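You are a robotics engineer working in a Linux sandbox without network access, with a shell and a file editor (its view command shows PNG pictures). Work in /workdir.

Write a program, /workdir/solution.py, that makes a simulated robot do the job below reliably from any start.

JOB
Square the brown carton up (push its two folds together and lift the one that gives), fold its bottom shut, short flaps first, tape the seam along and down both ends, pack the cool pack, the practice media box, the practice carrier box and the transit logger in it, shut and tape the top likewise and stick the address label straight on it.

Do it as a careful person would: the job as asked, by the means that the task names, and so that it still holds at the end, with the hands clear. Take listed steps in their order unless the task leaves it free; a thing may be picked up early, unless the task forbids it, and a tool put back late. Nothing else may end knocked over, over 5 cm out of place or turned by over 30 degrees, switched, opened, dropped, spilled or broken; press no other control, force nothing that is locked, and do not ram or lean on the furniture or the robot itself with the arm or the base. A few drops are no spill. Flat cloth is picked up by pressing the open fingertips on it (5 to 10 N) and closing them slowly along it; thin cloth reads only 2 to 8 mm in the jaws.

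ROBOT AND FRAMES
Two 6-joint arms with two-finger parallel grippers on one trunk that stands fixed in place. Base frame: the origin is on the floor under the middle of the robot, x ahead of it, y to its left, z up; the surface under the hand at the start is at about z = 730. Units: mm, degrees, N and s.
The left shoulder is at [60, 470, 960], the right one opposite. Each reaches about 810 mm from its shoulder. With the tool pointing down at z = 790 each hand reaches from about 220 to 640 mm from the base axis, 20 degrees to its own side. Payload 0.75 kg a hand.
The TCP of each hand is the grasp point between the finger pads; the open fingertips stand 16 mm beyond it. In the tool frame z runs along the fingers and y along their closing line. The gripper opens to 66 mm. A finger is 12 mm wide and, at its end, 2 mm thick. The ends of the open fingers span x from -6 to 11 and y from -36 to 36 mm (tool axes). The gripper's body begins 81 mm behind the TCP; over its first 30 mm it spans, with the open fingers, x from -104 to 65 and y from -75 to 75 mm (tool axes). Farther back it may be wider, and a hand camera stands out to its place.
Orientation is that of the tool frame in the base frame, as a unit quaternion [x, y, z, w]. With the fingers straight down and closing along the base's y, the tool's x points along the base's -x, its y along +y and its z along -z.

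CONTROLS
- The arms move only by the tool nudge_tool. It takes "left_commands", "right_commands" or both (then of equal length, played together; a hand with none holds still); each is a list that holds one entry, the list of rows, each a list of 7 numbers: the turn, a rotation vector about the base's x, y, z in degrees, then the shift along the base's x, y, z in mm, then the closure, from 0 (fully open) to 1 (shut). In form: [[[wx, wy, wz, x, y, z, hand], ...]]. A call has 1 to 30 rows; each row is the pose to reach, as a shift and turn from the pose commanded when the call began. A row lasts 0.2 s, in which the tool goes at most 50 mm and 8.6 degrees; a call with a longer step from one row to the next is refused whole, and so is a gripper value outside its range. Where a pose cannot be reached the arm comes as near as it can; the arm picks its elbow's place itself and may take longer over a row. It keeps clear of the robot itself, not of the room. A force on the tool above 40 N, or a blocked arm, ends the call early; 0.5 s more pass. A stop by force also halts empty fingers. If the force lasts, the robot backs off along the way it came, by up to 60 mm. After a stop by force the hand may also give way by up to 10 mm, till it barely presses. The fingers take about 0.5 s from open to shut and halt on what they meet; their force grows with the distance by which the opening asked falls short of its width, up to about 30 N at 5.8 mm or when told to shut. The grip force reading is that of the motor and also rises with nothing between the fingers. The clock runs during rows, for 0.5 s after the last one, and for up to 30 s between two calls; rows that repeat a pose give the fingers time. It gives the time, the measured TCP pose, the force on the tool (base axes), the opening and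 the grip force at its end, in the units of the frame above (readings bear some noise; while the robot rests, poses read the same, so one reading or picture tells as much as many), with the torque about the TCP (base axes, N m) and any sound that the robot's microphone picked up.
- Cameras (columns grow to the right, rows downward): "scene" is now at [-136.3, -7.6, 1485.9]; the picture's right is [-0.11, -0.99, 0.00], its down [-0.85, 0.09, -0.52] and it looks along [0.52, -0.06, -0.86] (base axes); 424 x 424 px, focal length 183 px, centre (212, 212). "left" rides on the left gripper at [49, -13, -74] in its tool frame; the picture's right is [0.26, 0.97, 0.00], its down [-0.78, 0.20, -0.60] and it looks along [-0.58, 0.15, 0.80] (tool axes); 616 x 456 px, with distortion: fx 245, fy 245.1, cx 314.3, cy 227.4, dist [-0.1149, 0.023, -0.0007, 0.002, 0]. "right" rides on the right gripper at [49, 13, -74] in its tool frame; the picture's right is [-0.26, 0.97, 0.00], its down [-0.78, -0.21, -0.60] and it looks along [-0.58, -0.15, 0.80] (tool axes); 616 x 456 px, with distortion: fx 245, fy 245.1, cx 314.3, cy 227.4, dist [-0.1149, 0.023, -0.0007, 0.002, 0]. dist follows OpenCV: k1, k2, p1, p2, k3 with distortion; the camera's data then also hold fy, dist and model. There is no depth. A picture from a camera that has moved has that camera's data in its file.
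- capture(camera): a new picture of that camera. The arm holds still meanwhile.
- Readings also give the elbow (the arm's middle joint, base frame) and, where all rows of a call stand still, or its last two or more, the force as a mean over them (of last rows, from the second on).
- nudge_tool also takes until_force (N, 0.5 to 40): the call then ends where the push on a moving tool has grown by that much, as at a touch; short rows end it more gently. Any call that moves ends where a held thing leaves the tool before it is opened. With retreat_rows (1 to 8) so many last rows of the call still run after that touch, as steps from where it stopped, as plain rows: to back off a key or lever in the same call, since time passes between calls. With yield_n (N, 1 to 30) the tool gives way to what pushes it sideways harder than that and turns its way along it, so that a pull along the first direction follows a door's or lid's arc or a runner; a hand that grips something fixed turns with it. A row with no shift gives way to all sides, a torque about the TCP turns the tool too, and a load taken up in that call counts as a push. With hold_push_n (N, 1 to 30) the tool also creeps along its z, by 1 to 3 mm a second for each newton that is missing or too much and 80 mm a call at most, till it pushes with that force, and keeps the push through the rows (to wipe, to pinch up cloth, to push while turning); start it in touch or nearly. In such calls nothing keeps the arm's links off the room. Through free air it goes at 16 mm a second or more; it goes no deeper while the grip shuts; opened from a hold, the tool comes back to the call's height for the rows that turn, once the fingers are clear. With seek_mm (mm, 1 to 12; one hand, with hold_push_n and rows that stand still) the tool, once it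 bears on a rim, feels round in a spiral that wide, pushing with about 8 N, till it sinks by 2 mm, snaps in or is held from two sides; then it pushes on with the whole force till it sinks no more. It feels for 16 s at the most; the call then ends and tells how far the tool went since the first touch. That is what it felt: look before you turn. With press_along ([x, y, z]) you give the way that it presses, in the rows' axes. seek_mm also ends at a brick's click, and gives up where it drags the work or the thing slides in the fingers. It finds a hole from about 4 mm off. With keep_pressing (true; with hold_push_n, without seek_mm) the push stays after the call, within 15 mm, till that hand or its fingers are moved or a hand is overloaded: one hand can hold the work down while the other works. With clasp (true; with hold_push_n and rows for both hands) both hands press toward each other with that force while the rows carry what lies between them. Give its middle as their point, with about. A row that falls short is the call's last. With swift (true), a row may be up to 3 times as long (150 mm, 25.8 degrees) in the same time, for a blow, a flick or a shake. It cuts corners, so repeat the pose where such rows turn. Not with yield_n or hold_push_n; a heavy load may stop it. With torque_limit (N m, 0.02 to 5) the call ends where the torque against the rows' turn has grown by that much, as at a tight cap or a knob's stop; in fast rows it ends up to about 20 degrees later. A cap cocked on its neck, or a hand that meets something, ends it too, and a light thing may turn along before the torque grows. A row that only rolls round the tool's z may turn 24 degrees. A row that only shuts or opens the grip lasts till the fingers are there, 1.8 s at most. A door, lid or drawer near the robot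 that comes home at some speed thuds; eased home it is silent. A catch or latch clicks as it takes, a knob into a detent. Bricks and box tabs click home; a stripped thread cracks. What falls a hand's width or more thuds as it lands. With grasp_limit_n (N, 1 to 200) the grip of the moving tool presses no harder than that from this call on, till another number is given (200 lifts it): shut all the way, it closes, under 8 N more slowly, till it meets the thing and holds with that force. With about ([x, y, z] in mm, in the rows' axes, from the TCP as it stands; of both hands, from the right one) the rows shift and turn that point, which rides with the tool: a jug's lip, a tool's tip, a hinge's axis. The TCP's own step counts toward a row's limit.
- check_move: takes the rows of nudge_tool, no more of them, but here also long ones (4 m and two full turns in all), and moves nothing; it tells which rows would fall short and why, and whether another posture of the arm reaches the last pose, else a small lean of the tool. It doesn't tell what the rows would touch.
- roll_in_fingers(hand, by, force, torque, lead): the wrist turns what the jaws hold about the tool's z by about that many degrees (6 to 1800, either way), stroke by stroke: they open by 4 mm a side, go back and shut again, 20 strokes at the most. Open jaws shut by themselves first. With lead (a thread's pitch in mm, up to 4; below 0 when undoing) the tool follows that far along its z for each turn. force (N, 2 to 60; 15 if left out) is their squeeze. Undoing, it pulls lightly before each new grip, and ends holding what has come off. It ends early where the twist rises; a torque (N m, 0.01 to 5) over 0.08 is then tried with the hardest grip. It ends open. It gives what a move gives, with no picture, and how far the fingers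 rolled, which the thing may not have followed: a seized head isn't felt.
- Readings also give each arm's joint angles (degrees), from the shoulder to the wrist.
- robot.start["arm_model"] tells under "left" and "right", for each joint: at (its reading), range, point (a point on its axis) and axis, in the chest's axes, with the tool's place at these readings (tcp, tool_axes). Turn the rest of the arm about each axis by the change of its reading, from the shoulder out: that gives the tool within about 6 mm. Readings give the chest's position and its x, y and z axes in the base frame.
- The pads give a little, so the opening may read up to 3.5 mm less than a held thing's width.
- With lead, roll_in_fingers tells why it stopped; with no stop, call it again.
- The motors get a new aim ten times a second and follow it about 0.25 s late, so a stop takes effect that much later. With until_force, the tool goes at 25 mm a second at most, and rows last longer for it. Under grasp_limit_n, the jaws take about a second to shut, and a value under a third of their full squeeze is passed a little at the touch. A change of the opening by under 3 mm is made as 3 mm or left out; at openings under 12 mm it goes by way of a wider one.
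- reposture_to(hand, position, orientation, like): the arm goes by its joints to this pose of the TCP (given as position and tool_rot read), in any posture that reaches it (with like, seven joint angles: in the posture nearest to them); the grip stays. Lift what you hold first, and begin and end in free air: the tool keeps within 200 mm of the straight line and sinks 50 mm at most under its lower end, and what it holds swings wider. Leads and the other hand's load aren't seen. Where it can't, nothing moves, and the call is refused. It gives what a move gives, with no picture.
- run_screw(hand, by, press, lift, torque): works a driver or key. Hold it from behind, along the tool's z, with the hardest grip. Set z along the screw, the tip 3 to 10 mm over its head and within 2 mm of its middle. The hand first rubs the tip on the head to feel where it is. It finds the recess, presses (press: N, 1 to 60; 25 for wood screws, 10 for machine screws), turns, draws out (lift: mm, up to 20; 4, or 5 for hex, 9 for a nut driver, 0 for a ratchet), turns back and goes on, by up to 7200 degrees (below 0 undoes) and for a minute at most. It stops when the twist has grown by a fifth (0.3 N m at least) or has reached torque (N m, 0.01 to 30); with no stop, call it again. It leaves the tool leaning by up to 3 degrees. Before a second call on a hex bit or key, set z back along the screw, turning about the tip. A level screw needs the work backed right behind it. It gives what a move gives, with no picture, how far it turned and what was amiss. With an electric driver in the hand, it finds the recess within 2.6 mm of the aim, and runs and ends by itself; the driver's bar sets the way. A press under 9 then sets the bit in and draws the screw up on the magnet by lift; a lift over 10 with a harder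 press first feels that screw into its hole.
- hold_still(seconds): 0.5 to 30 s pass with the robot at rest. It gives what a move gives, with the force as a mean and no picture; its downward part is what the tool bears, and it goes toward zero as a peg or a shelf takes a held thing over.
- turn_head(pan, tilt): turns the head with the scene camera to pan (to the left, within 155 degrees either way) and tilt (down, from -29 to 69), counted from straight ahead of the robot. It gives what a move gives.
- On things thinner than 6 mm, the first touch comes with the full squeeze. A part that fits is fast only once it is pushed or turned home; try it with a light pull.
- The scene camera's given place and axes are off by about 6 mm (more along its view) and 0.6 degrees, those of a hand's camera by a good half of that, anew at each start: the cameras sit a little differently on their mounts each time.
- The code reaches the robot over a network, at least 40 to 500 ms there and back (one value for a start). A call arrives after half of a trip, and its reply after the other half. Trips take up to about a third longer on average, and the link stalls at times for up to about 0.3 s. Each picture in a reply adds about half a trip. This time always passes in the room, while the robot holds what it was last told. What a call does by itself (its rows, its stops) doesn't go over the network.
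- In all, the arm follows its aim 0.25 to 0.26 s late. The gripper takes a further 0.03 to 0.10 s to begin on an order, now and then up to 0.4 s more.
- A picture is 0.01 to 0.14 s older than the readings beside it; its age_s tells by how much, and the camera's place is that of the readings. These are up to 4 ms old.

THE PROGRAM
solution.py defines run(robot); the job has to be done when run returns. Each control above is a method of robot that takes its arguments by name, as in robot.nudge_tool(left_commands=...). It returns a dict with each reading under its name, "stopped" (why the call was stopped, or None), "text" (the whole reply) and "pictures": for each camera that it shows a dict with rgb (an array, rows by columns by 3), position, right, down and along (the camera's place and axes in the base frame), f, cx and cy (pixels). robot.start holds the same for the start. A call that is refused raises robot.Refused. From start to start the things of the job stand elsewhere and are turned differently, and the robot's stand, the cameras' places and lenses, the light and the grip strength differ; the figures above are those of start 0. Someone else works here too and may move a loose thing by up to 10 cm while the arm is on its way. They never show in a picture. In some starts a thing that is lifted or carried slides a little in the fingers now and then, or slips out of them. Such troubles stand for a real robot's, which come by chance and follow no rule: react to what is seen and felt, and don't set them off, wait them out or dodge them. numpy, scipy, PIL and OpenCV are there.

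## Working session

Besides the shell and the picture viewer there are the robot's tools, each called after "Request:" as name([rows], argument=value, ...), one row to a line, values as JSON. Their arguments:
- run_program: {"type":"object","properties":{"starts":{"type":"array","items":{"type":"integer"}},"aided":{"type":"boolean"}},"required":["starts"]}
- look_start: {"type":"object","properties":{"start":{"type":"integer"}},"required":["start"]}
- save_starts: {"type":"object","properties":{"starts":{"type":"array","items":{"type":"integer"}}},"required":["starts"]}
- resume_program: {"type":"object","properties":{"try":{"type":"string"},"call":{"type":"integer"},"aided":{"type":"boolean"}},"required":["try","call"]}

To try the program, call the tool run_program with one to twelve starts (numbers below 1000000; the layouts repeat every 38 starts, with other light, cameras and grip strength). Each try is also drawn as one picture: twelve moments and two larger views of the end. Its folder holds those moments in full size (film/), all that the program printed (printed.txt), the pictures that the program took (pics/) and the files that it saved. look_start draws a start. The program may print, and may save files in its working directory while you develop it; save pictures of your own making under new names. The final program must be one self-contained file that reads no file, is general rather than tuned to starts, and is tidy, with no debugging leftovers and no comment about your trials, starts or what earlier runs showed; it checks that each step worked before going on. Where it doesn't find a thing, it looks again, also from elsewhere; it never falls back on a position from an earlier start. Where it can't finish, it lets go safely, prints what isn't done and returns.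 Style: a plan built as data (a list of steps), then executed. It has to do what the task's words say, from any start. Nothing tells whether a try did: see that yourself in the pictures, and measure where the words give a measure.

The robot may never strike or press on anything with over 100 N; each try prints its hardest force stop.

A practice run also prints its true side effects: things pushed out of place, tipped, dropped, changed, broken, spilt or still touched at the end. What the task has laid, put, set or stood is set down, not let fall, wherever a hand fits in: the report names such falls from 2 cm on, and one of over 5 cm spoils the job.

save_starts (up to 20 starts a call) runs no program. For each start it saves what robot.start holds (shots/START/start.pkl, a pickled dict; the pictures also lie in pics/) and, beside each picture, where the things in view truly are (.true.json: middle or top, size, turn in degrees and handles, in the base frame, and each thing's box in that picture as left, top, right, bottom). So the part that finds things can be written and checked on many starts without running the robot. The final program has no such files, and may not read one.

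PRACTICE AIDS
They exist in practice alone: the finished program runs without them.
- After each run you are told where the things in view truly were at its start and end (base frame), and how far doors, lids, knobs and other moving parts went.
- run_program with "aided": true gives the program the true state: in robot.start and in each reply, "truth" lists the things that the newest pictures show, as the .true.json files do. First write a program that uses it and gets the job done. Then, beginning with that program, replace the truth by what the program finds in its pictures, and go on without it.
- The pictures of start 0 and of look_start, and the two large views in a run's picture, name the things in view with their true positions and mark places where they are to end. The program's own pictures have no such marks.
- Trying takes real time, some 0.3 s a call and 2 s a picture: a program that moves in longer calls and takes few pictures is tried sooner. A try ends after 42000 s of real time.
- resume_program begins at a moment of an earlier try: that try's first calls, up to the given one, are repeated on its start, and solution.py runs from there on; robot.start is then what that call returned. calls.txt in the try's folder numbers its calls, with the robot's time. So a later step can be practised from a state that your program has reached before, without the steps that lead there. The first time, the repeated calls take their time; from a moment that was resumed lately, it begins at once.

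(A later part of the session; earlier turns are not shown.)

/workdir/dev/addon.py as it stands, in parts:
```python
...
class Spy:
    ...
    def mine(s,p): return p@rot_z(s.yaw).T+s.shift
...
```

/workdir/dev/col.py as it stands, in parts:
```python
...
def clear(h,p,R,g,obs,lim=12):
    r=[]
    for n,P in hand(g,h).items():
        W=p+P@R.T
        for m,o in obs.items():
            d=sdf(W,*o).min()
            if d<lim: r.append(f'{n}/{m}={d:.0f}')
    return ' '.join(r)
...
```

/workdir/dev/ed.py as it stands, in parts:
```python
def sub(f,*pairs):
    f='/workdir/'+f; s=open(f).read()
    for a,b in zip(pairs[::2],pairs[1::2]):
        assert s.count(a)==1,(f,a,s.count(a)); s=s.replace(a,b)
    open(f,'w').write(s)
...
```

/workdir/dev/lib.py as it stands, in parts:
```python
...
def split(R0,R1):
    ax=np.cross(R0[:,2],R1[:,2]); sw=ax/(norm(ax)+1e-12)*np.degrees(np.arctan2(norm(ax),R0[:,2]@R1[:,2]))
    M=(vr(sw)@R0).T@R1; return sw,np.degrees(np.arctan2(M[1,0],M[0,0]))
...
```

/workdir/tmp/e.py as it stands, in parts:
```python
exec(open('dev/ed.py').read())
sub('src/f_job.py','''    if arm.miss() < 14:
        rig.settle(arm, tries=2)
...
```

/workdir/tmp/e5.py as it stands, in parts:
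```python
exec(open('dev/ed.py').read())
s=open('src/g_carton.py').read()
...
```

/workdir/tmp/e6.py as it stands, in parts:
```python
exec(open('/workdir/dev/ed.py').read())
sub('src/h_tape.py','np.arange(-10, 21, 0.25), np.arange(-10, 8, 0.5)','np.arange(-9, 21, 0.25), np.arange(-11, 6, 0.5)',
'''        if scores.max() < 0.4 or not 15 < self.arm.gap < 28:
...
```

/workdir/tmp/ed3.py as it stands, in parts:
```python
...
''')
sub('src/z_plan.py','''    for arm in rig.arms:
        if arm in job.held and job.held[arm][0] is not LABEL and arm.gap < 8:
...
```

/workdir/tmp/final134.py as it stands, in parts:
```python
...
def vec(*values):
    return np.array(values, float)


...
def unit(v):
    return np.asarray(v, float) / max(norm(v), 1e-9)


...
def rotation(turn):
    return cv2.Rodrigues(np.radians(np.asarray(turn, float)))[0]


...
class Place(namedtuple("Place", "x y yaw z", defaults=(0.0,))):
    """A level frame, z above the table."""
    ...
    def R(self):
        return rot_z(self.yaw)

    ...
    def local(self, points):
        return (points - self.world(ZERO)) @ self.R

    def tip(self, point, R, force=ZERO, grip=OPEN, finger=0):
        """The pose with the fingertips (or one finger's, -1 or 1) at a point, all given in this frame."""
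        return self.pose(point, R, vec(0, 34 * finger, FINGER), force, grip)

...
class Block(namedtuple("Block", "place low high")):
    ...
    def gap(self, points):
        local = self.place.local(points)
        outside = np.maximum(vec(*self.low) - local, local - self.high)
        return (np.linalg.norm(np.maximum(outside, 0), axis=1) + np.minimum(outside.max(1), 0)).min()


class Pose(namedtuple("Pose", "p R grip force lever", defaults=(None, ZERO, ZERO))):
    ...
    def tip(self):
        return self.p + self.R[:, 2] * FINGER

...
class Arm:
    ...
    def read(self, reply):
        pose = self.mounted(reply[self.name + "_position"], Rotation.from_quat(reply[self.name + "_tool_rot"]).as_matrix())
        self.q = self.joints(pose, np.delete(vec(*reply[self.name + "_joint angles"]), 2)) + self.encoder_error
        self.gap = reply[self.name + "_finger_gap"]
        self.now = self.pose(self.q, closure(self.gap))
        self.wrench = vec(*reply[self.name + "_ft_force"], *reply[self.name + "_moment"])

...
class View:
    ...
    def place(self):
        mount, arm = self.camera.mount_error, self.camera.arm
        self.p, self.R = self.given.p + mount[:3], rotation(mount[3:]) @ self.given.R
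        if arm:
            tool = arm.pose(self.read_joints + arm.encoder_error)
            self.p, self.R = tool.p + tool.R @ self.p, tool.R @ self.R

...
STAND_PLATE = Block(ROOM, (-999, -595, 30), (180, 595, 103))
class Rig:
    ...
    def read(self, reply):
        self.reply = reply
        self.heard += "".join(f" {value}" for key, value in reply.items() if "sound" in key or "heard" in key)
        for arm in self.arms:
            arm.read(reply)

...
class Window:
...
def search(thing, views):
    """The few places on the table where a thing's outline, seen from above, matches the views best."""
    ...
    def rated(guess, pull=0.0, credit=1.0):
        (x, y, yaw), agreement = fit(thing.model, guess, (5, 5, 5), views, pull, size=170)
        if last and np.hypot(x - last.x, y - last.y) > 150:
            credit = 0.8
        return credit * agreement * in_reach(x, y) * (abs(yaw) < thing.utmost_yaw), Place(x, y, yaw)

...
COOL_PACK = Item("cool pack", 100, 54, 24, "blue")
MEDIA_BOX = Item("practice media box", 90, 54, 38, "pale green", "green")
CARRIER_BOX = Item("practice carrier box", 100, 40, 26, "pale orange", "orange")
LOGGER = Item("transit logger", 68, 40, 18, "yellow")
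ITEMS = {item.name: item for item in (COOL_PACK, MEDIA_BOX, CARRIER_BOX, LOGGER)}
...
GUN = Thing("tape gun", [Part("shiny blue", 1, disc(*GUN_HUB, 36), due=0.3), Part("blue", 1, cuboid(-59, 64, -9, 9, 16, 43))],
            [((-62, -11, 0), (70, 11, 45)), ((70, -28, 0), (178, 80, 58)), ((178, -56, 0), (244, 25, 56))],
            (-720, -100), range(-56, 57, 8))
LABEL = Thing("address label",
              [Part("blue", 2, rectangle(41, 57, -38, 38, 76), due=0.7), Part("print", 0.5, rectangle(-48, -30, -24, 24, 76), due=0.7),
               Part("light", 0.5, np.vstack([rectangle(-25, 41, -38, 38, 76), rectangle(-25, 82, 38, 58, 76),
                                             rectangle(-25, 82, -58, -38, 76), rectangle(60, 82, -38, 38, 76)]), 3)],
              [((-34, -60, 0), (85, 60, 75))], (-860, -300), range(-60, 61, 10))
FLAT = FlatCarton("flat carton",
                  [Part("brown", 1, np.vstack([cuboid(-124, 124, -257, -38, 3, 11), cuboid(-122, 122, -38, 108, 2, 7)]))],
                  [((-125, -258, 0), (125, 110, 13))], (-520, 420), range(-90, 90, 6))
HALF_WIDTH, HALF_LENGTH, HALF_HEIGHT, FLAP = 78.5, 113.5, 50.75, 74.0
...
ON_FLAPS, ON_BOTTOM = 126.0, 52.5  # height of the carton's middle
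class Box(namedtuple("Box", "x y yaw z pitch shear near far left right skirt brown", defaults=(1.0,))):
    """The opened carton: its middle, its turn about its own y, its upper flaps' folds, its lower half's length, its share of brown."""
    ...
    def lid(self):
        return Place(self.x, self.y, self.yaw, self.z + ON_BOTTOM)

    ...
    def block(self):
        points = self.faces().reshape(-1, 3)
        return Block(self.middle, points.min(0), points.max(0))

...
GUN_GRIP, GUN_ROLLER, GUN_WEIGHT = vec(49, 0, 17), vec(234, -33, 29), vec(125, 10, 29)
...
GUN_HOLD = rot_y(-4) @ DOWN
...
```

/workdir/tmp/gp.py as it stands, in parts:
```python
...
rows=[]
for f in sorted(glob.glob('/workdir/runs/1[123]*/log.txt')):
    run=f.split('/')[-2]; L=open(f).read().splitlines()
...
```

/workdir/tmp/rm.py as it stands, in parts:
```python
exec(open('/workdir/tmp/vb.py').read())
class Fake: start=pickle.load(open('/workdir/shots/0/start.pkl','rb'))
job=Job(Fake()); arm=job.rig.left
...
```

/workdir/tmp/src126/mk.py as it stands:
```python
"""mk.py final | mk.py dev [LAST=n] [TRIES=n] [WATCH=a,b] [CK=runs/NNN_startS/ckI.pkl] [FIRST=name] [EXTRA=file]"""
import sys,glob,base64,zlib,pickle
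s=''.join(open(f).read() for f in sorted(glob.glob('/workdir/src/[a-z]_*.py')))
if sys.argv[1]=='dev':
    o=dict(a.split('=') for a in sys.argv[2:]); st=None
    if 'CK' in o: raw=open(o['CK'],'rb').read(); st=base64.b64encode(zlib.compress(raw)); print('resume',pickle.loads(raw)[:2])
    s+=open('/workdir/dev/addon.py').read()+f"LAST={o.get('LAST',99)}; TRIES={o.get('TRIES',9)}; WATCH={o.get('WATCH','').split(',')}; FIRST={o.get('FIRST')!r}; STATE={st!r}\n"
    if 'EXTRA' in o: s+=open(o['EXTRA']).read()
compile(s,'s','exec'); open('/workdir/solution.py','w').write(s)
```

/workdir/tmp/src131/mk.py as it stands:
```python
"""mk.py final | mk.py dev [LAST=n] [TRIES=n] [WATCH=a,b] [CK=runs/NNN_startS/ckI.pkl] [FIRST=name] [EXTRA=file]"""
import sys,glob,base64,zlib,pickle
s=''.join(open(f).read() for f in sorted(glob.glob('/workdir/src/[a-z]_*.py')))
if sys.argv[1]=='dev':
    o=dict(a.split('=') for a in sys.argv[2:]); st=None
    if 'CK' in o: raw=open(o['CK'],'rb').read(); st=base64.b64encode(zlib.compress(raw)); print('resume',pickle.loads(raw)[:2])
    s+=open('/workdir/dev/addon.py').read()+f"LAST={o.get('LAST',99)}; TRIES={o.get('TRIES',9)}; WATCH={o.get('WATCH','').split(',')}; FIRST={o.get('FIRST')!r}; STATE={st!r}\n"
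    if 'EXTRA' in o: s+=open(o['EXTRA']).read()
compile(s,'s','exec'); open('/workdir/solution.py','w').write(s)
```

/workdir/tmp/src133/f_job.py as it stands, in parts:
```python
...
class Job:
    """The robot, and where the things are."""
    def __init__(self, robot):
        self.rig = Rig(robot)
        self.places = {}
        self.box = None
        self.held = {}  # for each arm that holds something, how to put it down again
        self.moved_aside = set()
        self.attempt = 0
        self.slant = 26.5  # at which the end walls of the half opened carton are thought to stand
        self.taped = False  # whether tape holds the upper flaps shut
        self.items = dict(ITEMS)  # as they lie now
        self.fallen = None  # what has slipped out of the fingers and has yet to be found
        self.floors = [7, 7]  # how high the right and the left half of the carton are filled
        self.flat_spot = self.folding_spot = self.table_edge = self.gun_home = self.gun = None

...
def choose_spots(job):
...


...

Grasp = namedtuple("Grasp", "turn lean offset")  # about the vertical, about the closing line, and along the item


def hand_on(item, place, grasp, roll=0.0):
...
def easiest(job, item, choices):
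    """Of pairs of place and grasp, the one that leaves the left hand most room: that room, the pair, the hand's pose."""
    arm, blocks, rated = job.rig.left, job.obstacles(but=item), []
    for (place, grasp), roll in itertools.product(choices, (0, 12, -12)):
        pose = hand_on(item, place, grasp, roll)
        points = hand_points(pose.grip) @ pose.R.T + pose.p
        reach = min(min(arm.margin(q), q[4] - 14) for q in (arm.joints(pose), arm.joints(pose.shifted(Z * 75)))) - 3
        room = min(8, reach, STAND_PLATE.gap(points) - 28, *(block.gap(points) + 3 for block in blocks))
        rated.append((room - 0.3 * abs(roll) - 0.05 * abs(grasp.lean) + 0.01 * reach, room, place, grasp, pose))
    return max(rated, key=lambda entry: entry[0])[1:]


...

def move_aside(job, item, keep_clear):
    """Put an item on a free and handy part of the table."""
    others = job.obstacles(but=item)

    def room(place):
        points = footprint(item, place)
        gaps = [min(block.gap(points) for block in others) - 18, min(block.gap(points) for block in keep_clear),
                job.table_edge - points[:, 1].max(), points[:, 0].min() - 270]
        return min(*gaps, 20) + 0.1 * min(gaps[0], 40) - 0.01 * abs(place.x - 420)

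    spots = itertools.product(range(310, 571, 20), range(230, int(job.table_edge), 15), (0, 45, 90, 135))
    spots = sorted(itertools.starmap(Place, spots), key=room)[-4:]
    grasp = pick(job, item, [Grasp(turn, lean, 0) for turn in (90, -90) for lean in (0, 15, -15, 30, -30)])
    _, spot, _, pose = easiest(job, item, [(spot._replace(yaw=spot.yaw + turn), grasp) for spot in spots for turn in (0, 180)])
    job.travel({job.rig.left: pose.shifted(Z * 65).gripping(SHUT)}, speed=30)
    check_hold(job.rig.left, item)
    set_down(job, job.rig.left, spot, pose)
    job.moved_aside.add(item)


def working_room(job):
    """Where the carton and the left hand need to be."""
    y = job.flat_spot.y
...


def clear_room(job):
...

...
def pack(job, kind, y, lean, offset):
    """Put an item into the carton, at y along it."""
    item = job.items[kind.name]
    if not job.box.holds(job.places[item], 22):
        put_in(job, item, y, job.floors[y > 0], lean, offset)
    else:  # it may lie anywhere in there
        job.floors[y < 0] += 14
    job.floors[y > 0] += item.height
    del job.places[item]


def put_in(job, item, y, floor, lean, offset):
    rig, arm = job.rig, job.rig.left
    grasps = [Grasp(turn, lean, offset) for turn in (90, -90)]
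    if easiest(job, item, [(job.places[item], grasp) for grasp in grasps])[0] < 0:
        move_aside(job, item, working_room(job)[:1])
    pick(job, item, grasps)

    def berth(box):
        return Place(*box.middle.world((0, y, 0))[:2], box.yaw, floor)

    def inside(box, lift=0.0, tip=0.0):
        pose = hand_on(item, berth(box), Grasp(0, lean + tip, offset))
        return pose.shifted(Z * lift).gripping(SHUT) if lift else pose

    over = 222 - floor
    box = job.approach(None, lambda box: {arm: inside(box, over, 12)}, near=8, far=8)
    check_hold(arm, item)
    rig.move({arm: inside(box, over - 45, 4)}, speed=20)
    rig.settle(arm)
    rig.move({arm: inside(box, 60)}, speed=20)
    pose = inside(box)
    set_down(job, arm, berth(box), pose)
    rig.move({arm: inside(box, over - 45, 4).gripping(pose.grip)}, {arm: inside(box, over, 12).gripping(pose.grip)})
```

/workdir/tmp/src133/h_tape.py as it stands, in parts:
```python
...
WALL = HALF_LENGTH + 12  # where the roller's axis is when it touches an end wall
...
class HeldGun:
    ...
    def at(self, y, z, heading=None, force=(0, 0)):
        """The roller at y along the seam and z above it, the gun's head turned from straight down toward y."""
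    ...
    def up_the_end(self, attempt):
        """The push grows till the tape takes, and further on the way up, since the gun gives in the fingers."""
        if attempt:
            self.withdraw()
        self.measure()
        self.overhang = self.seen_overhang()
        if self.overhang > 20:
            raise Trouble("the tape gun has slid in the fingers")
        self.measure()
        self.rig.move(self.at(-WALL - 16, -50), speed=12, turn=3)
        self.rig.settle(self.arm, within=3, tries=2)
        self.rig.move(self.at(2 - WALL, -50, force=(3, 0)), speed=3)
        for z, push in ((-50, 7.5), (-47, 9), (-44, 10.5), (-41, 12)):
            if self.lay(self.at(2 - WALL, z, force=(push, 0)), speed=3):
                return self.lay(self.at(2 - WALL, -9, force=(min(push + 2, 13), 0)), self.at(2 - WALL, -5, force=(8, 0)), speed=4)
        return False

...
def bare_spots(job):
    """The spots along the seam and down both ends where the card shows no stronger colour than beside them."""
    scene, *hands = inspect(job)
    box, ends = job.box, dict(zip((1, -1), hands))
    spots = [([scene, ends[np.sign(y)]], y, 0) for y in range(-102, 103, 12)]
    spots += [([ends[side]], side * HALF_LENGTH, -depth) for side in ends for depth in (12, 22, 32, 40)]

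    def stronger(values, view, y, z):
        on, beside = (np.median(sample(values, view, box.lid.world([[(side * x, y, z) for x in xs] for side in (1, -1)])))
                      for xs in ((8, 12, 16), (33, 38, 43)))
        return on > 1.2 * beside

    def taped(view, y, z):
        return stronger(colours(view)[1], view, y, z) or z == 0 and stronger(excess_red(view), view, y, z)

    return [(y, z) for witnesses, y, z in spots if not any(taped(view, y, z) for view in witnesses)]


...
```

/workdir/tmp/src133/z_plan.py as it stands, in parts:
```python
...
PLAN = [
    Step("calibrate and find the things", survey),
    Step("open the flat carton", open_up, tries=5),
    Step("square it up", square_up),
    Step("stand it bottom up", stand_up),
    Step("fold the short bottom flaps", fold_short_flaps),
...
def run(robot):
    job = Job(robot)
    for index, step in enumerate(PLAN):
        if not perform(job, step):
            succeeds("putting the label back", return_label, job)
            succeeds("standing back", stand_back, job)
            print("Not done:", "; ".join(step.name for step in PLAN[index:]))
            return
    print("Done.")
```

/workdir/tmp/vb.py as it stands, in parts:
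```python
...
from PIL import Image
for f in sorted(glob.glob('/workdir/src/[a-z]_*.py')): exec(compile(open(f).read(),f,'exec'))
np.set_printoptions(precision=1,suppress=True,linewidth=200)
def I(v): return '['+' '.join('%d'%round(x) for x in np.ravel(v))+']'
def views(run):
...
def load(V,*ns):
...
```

```bash
cd /workdir && cat > tmp/fz.py <<'E'
exec(open('/workdir/tmp/vb.py').read())
import re
rows=[]
for f in sorted(glob.glob('/workdir/runs/1[23]*/views.pkl')):
    run=f.split('/')[-2]; L=open(f'/workdir/runs/{run}/log.txt').read().splitlines(); V=views(run)
    for i,l in enumerate(L):
        if ' t tape_seam' in l and 'roller' in l:
            n=int(l.split()[0]); v=V.get(n+3); j=i+1; steps=[]
            while j<len(L) and (L[j].startswith('  ') or 'up_the_end' in L[j]):
                if ' m up_the_end' in L[j]: steps.append(L[j])
                if L[j].startswith('  gun') and not steps: slip=vec(*map(float,re.search(r'gun \[(.*?)\]',L[j]).group(1).split()))
                j+=1
            t=v and v.T.get('blue tape gun')
            if not t or len(steps)<3: continue
            o,c=(v.mine(vec(*p)) for p in (t['handles'][0],t['centre'])); G=v.now.R@GUN_HOLD.T; w=np.degrees(np.cross(unit((93,17.5,0)),unit((c-o)@G)))
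            true=v.box.lid.local(c+G@rotation(w)@vec(141,-50.5,0))
            r=[list(map(int,re.search(r'roller\[(.*?)\]',s).group(1).split())) for s in steps]; tip=list(map(int,re.search(r' r\[(.*?)\]',steps[0]).group(1).split()))
            fk=v.box.lid.local(v.now.p+v.now.R@((GUN_ROLLER-GUN_GRIP)@rotation((0,*slip)).T@GUN_HOLD))
            k=next((n for n,s in enumerate(steps[2:6]) if 'rip' in s),4)
            rows.append((v.box.z>80,k,*(true-fk),tip[2]-r[0][2],*r[2+min(k,3)],*r[2]))
A=np.array(rows,float); print('bottom k dx dy dz drop rx ry rz  first')
for b in (1,0):
    for k in range(5):
        m=(A[:,0]==b)&(A[:,1]==k)
        if m.any(): print(m.sum(),A[m].mean(0),A[m].std(0)[2:5])
E
python3 tmp/fz.py; grep -l "up_the_end.*R\[" runs/*/log.txt | tail -5;  grep -h "up_the_end.* R\[" runs/11[5-9]*/log.txt | sed 's/ l\[.*roller/ /' | cut -c1-90 | head -12
```

```text
bottom k dx dy dz drop rx ry rz  first
9 [   1.     0.     6.2    2.8   -2.5  192.2   -1.6 -120.3  -50.1   -1.6 -120.3  -50.1] [2.  1.1 2.1]
1 [   1.     1.     2.8    4.    -1.3  189.    -6.  -120.   -49.    -2.  -123.   -52. ] [0. 0. 0.]
16 [   1.     2.     7.2    4.2   -3.   190.8   -4.8 -112.1  -47.6   -1.7 -121.5  -51.5] [2.2 1.7 1.5]
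19 [   1.     3.     6.9    3.2   -5.1  190.7   -5.5 -107.8  -44.6   -2.1 -122.2  -51.8] [2.4 1.8 2.8]
3 [   1.     4.    10.1    4.2   -8.3  193.3   -6.3 -103.3  -46.    -2.  -119.7  -52.3] [1.2 0.9 1.5]
43 [   0.     0.     5.9    3.6   -4.3  191.4   -0.9 -121.2  -50.6   -0.9 -121.2  -50.6] [2.6 2.6 3.1]
1 [   0.     1.     4.     1.5   -0.3  188.     1.  -114.   -49.     0.  -117.   -51. ] [0. 0. 0.]
1 [   0.     2.    10.1    6.1   -8.4  192.    -6.  -108.   -47.    -2.  -118.   -51. ] [0. 0. 0.]
runs/107_start88/log.txt
runs/107_start92/log.txt
runs/110_start119/log.txt
runs/111_start119/log.txt
runs/112_start119/log.txt
```

```bash
cd /workdir && grep -B3 "up_the_end" runs/121_start229/log.txt | grep "gun \[\|up_the" | tail -8 | sed 's/ l\[.*roller/ /' | cut -c1-100; grep -h "up_the_end" runs/133_start35[1-4]/log.txt | sed 's/.*roller//' | tr -d '\n' | sed 's/\[[-0-9]* -14/\n&/g'; echo; grep -n "^def tape_seam" -A1 tmp/final131.py | head -2; grep -n "def up_the_end" -A18 runs/121_start229/solution.py | tail -9
```

```text
  gun [0.6 2.7] [5 9 -2] T[6 1 10 3 0]
737 1212 m up_the_end:1750 [3 -138 -45] 
738 1213 s up_the_end:1751 [0 -139 -50] 
739 1215 m up_the_end:1752 [-1 -130 -51] 
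740 1216 m up_the_end:1754 [-2 -118 -51] 
741 1217 m up_the_end:1754 [-5 -113 -50] 
742 1218 m up_the_end:1754 [-6 -108 -47] 
743 1221 m up_the_end:1755 [-4 -99 -9] 

[3 -140 -45] 
[-3 -141 -53] [-2 -130 -51] [-2 -121 -50] [-5 -118 -50] [-6 -113 -47] [-6 -107 -9] 
[3 -140 -45] 
[2 -141 -50] [2 -132 -50] [1 -129 -50] [-2 -124 -9] [3 -137 -44] 
[0 -143 -50] [1 -128 -51] [0 -123 -52] [-2 -120 -49] [-4 -117 -47] [-3 -111 -44] [-4 -108 -9] [4 -137 -46] 
[0 -141 -51] [0 -127 -49] [-1 -122 -50] [-2 -119 -5] [3 -139 -44] 
[-1 -140 -50] [-2 -129 -52] [-2 -122 -52] [-4 -115 -52] [-5 -110 -49] [-6 -105 -45] [-4 -101 -9] [2 -139 -47] 
[2 -142 -50] [0 -129 -51] [-2 -120 -52] [-4 -112 -9] 
[3 -140 -45] 
[0 -143 -51] [-1 -125 -51] [-2 -120 -51] [-4 -117 -51] [-5 -112 -47] [-5 -105 -9] 
[1 -141 -46] 
[1 -141 -51] [1 -126 -51] [1 -120 -50] [-1 -115 -8] 
2010:def tape_seam(job):
2011-    """The left hand holds the flaps shut while the right one runs the gun up one end, along the seam and down the other."""
1751-        self.rig.settle(self.arm, within=3, tries=2)
1752-        self.rig.move(self.at(2 - WALL, -50, force=(3, 0)), speed=3)
1753-        for z, push in ((-50, 7.5), (-47, 9), (-44, 10.5), (-41, 12)):
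1754-            if self.lay(self.at(2 - WALL, z, force=(push, 0)), speed=3):
1755-                return self.lay(self.at(2 - WALL, -9, force=(min(push + 2, 13), 0)), self.at(2 - WALL, -5, force=(8, 0)), speed=4)
1756-        return False
1757-
1758-    def land(self, y):
1759-        self.rig.move(self.at(self.roller()[1], 27), speed=6, turn=3)
```

```bash
cd /workdir && python3 - <<'E'
exec(open('dev/ed.py').read())
sub('src/f_job.py',
'''        room = min(8, reach, STAND_PLATE.gap(points) - 28, *(block.gap(points) + 3 for block in blocks))
        rated.append((room - 0.3 * abs(roll) - 0.05 * abs(grasp.lean) + 0.01 * reach, room, place, grasp, pose))''',
'''        room = min(8, reach, STAND_PLATE.gap(points) - 28, *(block.gap(points) + 3 for block in blocks))
        room -= 7 * bool(roll)  # rolled jaws hold the item askew
        rated.append((room - 0.05 * abs(grasp.lean) + 0.01 * reach, room, place, grasp, pose))''',
'''Grasp = namedtuple("Grasp", "turn lean offset")  # about the vertical, about the closing line, and along the item
''','''Grasp = namedtuple("Grasp", "turn lean offset")  # about the vertical, about the closing line, and along the item
HANDY_YAWS = 45, 90  # at which the wrist gets a leaning hand onto an item
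''',
'''def move_aside(job, item, keep_clear):''','''def move_aside(job, item, keep_clear, yaws=(0, 45, 90, 135)):''',
'''+ 0.1 * min(gaps[0], 40) - 0.01 * abs(place.x - 420)''','''+ 0.1 * min(gaps[0], 40) - 0.01 * abs(place.x - 420) + 2 * (place.yaw in HANDY_YAWS)''',
'''range(230, int(job.table_edge), 15), (0, 45, 90, 135))''','''range(230, int(job.table_edge), 15), yaws)''',
'''for grasp in grasps])[0] < 0:
        move_aside(job, item, working_room(job)[:1])''','''for grasp in grasps])[0] < 2:
        move_aside(job, item, working_room(job)[:1], HANDY_YAWS)''',
'''        job.floors[y < 0] += 14
''','''        job.floors[y < 0] += 14
        job.undone.append(f"set the {item.name} down (it has fallen into the carton)")
''',
'''        self.attempt = 0
''','''        self.attempt = 0
        self.undone = []
''')
sub('src/z_plan.py',
'''            print("Not done:", "; ".join(step.name for step in PLAN[index:]))
            return
    print("Done.")''','''            job.undone += [step.name for step in PLAN[index:]]
            break
    print("Not done: " + "; ".join(job.undone) if job.undone else "Done.")''')
sub('src/h_tape.py',
'''self.at(-WALL - 16, -50)''','''self.at(-WALL - 16, -47)''',
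'''self.at(2 - WALL, -50, force=(3, 0))''','''self.at(2 - WALL, -47, force=(3, 0))''',
'''((-50, 7.5), (-47, 9), (-44, 10.5), (-41, 12))''','''((-47, 7.5), (-43, 8.5), (-40, 9.5), (-37, 10.5), (-35, 12))''',
'''    spots += [([ends[side]], side * HALF_LENGTH, -depth) for side in ends for depth in (12, 22, 32, 40)]''',
'''    depths = (12, 22, 32, 40) + (42, 44, 46) * (job.attempt < 2)  # a somewhat short end is worth only one more strip
    spots += [([ends[side]], side * HALF_LENGTH, -depth) for side in ends for depth in depths]''')
E
sed -i 's/# a somewhat short end is worth only one more strip/# in the end, a slightly short tail will do/' src/h_tape.py
sed -n 45,66p src/g_carton.py
cat > tmp/dry.py <<'E'
import sys,glob,re
exec(open('/workdir/tmp/vb.py').read().replace('/workdir/src/',sys.argv[1] if len(sys.argv)>1 else '/workdir/src/'))
from multiprocessing import Pool
class Fake: start=pickle.load(open('/workdir/shots/0/start.pkl','rb'))
THINGS={t.name[-11:]:t for t in (*ITEMS.values(),GUN,LABEL,FLAT)}
OUT=[]
def rolled(pose): return 'R'*int(abs(pose.R[2,1])>.1)
def pick(job,item,grasps):
    room,_,grasp,pose=easiest(job,item,[(job.places[item],g) for g in grasps]); OUT.append(f"{item.name.split()[-2][:2]}{'a' if len(grasps)>2 else ''}:{room:.0f}{rolled(pose)}"); del job.places[item]; job.it=item,grasp; return grasp
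def set_down(job,arm,spot,pose):
    item,grasp=job.it; OUT[-1]+=f">{I(spot[:3])}{easiest(job,item,[(spot,grasp)])[0]:.0f}{rolled(pose)}"; job.places[item]=spot
def check_hold(*a): pass
Job.travel=lambda *a,**k:0
def one(f):
    OUT.clear(); l=next(l for l in open(f) if l.startswith('frame')); job=Job(Fake())
    for n,t in THINGS.items():
        m=re.search(n+r'\[(.*?)\]',l)
        if not m: return f+' ?'
        job.places[t]=Place(*map(float,m.group(1).split()))
    choose_spots(job); clear_room(job); del job.places[FLAT]; OUT.append('|')
    job.box=Box(*job.folding_spot[:3],ON_BOTTOM,0,0,-15,-15,0,0,ON_BOTTOM)
    for item,lean,off in ((COOL_PACK,0,-14),(MEDIA_BOX,25,15),(CARRIER_BOX,0,-14),(LOGGER,25,12)):
        grasps=[Grasp(t,lean,off) for t in (90,-90)]
        if easiest(job,item,[(job.places[item],g) for g in grasps])[0]<2: move_aside(job,item,working_room(job)[:1],HANDY_YAWS)
        pick(job,item,grasps)
    return f.split('/')[-2][4:]+' '+' '.join(o for o in OUT if not re.fullmatch(r'..:8',o))
fs={}
for f in sorted(glob.glob('/workdir/runs/1[123]*/log.txt')):
    if any(l.startswith('frame') and l.count('][')>=7 for l in open(f)): fs[int(f.split('start')[1].split('/')[0])%38]=f
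with Pool(4) as p: print('\n'.join(p.map(one,[fs[k] for k in sorted(fs)])))
E
python3 tmp/dry.py
```

```text
            R = rot_z(heading) @ rot_y(-np.clip((np.hypot(x, y) - 535) / 3.5, 6, 28)) @ DOWN
            onward = unit(end.world(spot) - start.world(spot)) @ place.R
            station[arm] = place.tip(spot + Z * z, R, onward * drag - Z * press)
        return station

    def above(flat):
        station = hands(flat, 85)
        if (station[rig.left].p - station[rig.right].p) @ (rig.left.now.p - rig.right.now.p) < 0:  # they would meet on the way
            job.park(*rig.arms)
        return station

    for _ in range(5):
        clear_room(job)
        supposed, flat = job.places[FLAT], job.approach(FLAT, above)
        if Place.distance(*next_slide(job, flat)) < 16:
            return
        if abs(flat.yaw - supposed.yaw) > 90:  # it will sweep another part of the table
            continue
        way = sliding_way(job)
        rig.move(hands(flat, 28), speed=20)
        rig.move(hands(flat, 10, 4), speed=6)
        rig.move(*(hands(flat, 10, 4, 3, at=place) for place in way), speed=9, turn=2.5)
start342 mea:8>[510 470 180]8 | mea:8>[390 290 90]8
start343 caa:8>[530 440 180]8 coa:8>[470 290 90]8 | mea:8>[430 305 45]8
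start344 caa:8>[430 350 45]8 coa:8>[550 320 45]8 | mea:8>[510 275 225]8 tra:1R>[430 365 90]8
start345 coa:8>[510 395 0]8 |
start346 mea:8>[570 305 90]8 caa:8>[330 305 90]8 coa:8>[430 230 0]8 | tr:7
start347 coa:8>[570 380 90]8 tra:8>[550 260 0]8 | mea:8>[370 290 90]8 tr:7
start348 mea:8>[570 245 45]8 caa:8>[390 350 0]8 coa:8>[450 245 90]8 | tra:8>[430 305 45]8
start349 mea:8>[370 380 45]8 caa:8>[570 335 45]8 coa:8>[450 260 90]8 |
start350 caa:8>[570 425 90]8 tra:8>[550 275 90]8 | me:7
start351 caa:8>[350 380 0]8 coa:8>[530 260 90]8 | tra:-16>[430 410 90]8
start352 caa:8>[450 395 90]8 coa:8>[550 410 90]8 |
start353 mea:7>[570 365 0]1R caa:8>[450 275 90]8 coa:8>[570 275 180]8 | mea:8>[570 365 90]8
start354 caa:8>[470 425 45]8 coa:8>[550 380 45]8 | mea:8>[390 275 90]8
start355 caa:8>[530 440 90]8 coa:8>[550 290 90]8 | me:3
start356 caa:8>[570 245 315]8 tra:8>[470 230 180]8 | tr:7
start357 mea:8>[430 320 0]8 caa:8>[330 290 315]8 tra:1R>[430 230 270]8 | me:6
start358 tra:8>[570 365 90]8 |
start359 caa:8>[550 305 90]8 coa:8>[330 290 90]8 tra:8>[470 245 225]8 |
start360 |
start361 caa:8>[570 440 0]8 coa:8>[310 380 90]7 | co:7 mea:8>[410 395 45]8
start362 mea:8>[490 440 90]8 coa:8>[550 305 90]8 | caa:-2R>[430 365 90]8
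start64 mea:-11R>[450 410 90]8 caa:8>[550 410 90]8 | tra:8>[430 410 45]8
start65 coa:8>[570 395 135]8 | mea:8>[410 275 90]8
start37 coa:8>[530 395 0]8 | me:2 tra:8>[430 350 45]8
```

```bash
cd /workdir && python3 - <<'E'
exec(open('dev/ed.py').read())
sub('src/f_job.py',
'''        room -= 7 * bool(roll)  # rolled jaws hold the item askew
''','''        if roll:  # a last resort, for rolled jaws hold the item askew
            room = min(room - 3.6, 0.5)
''')
E
python3 tmp/dry.py | grep "R\|:-"; python3 src/mk.py dev
```

```text
start344 caa:8>[430 350 45]8 coa:8>[550 320 45]8 | mea:8>[510 275 225]8 tra:0R>[430 365 90]8
start351 caa:8>[350 380 0]8 coa:8>[530 260 90]8 | tra:-14R>[430 410 90]8
start353 mea:7>[570 365 0]0R caa:8>[450 275 90]8 coa:8>[570 275 180]8 | mea:8>[570 365 90]8
start357 mea:8>[430 320 0]8 caa:8>[330 290 315]8 tra:0R>[430 230 270]8 | me:6
start362 mea:8>[490 440 90]8 coa:8>[550 305 90]8 | caa:0R>[430 365 90]8
start64 mea:-8R>[450 410 90]8 caa:8>[550 410 90]8 | tra:8>[430 410 45]8
```

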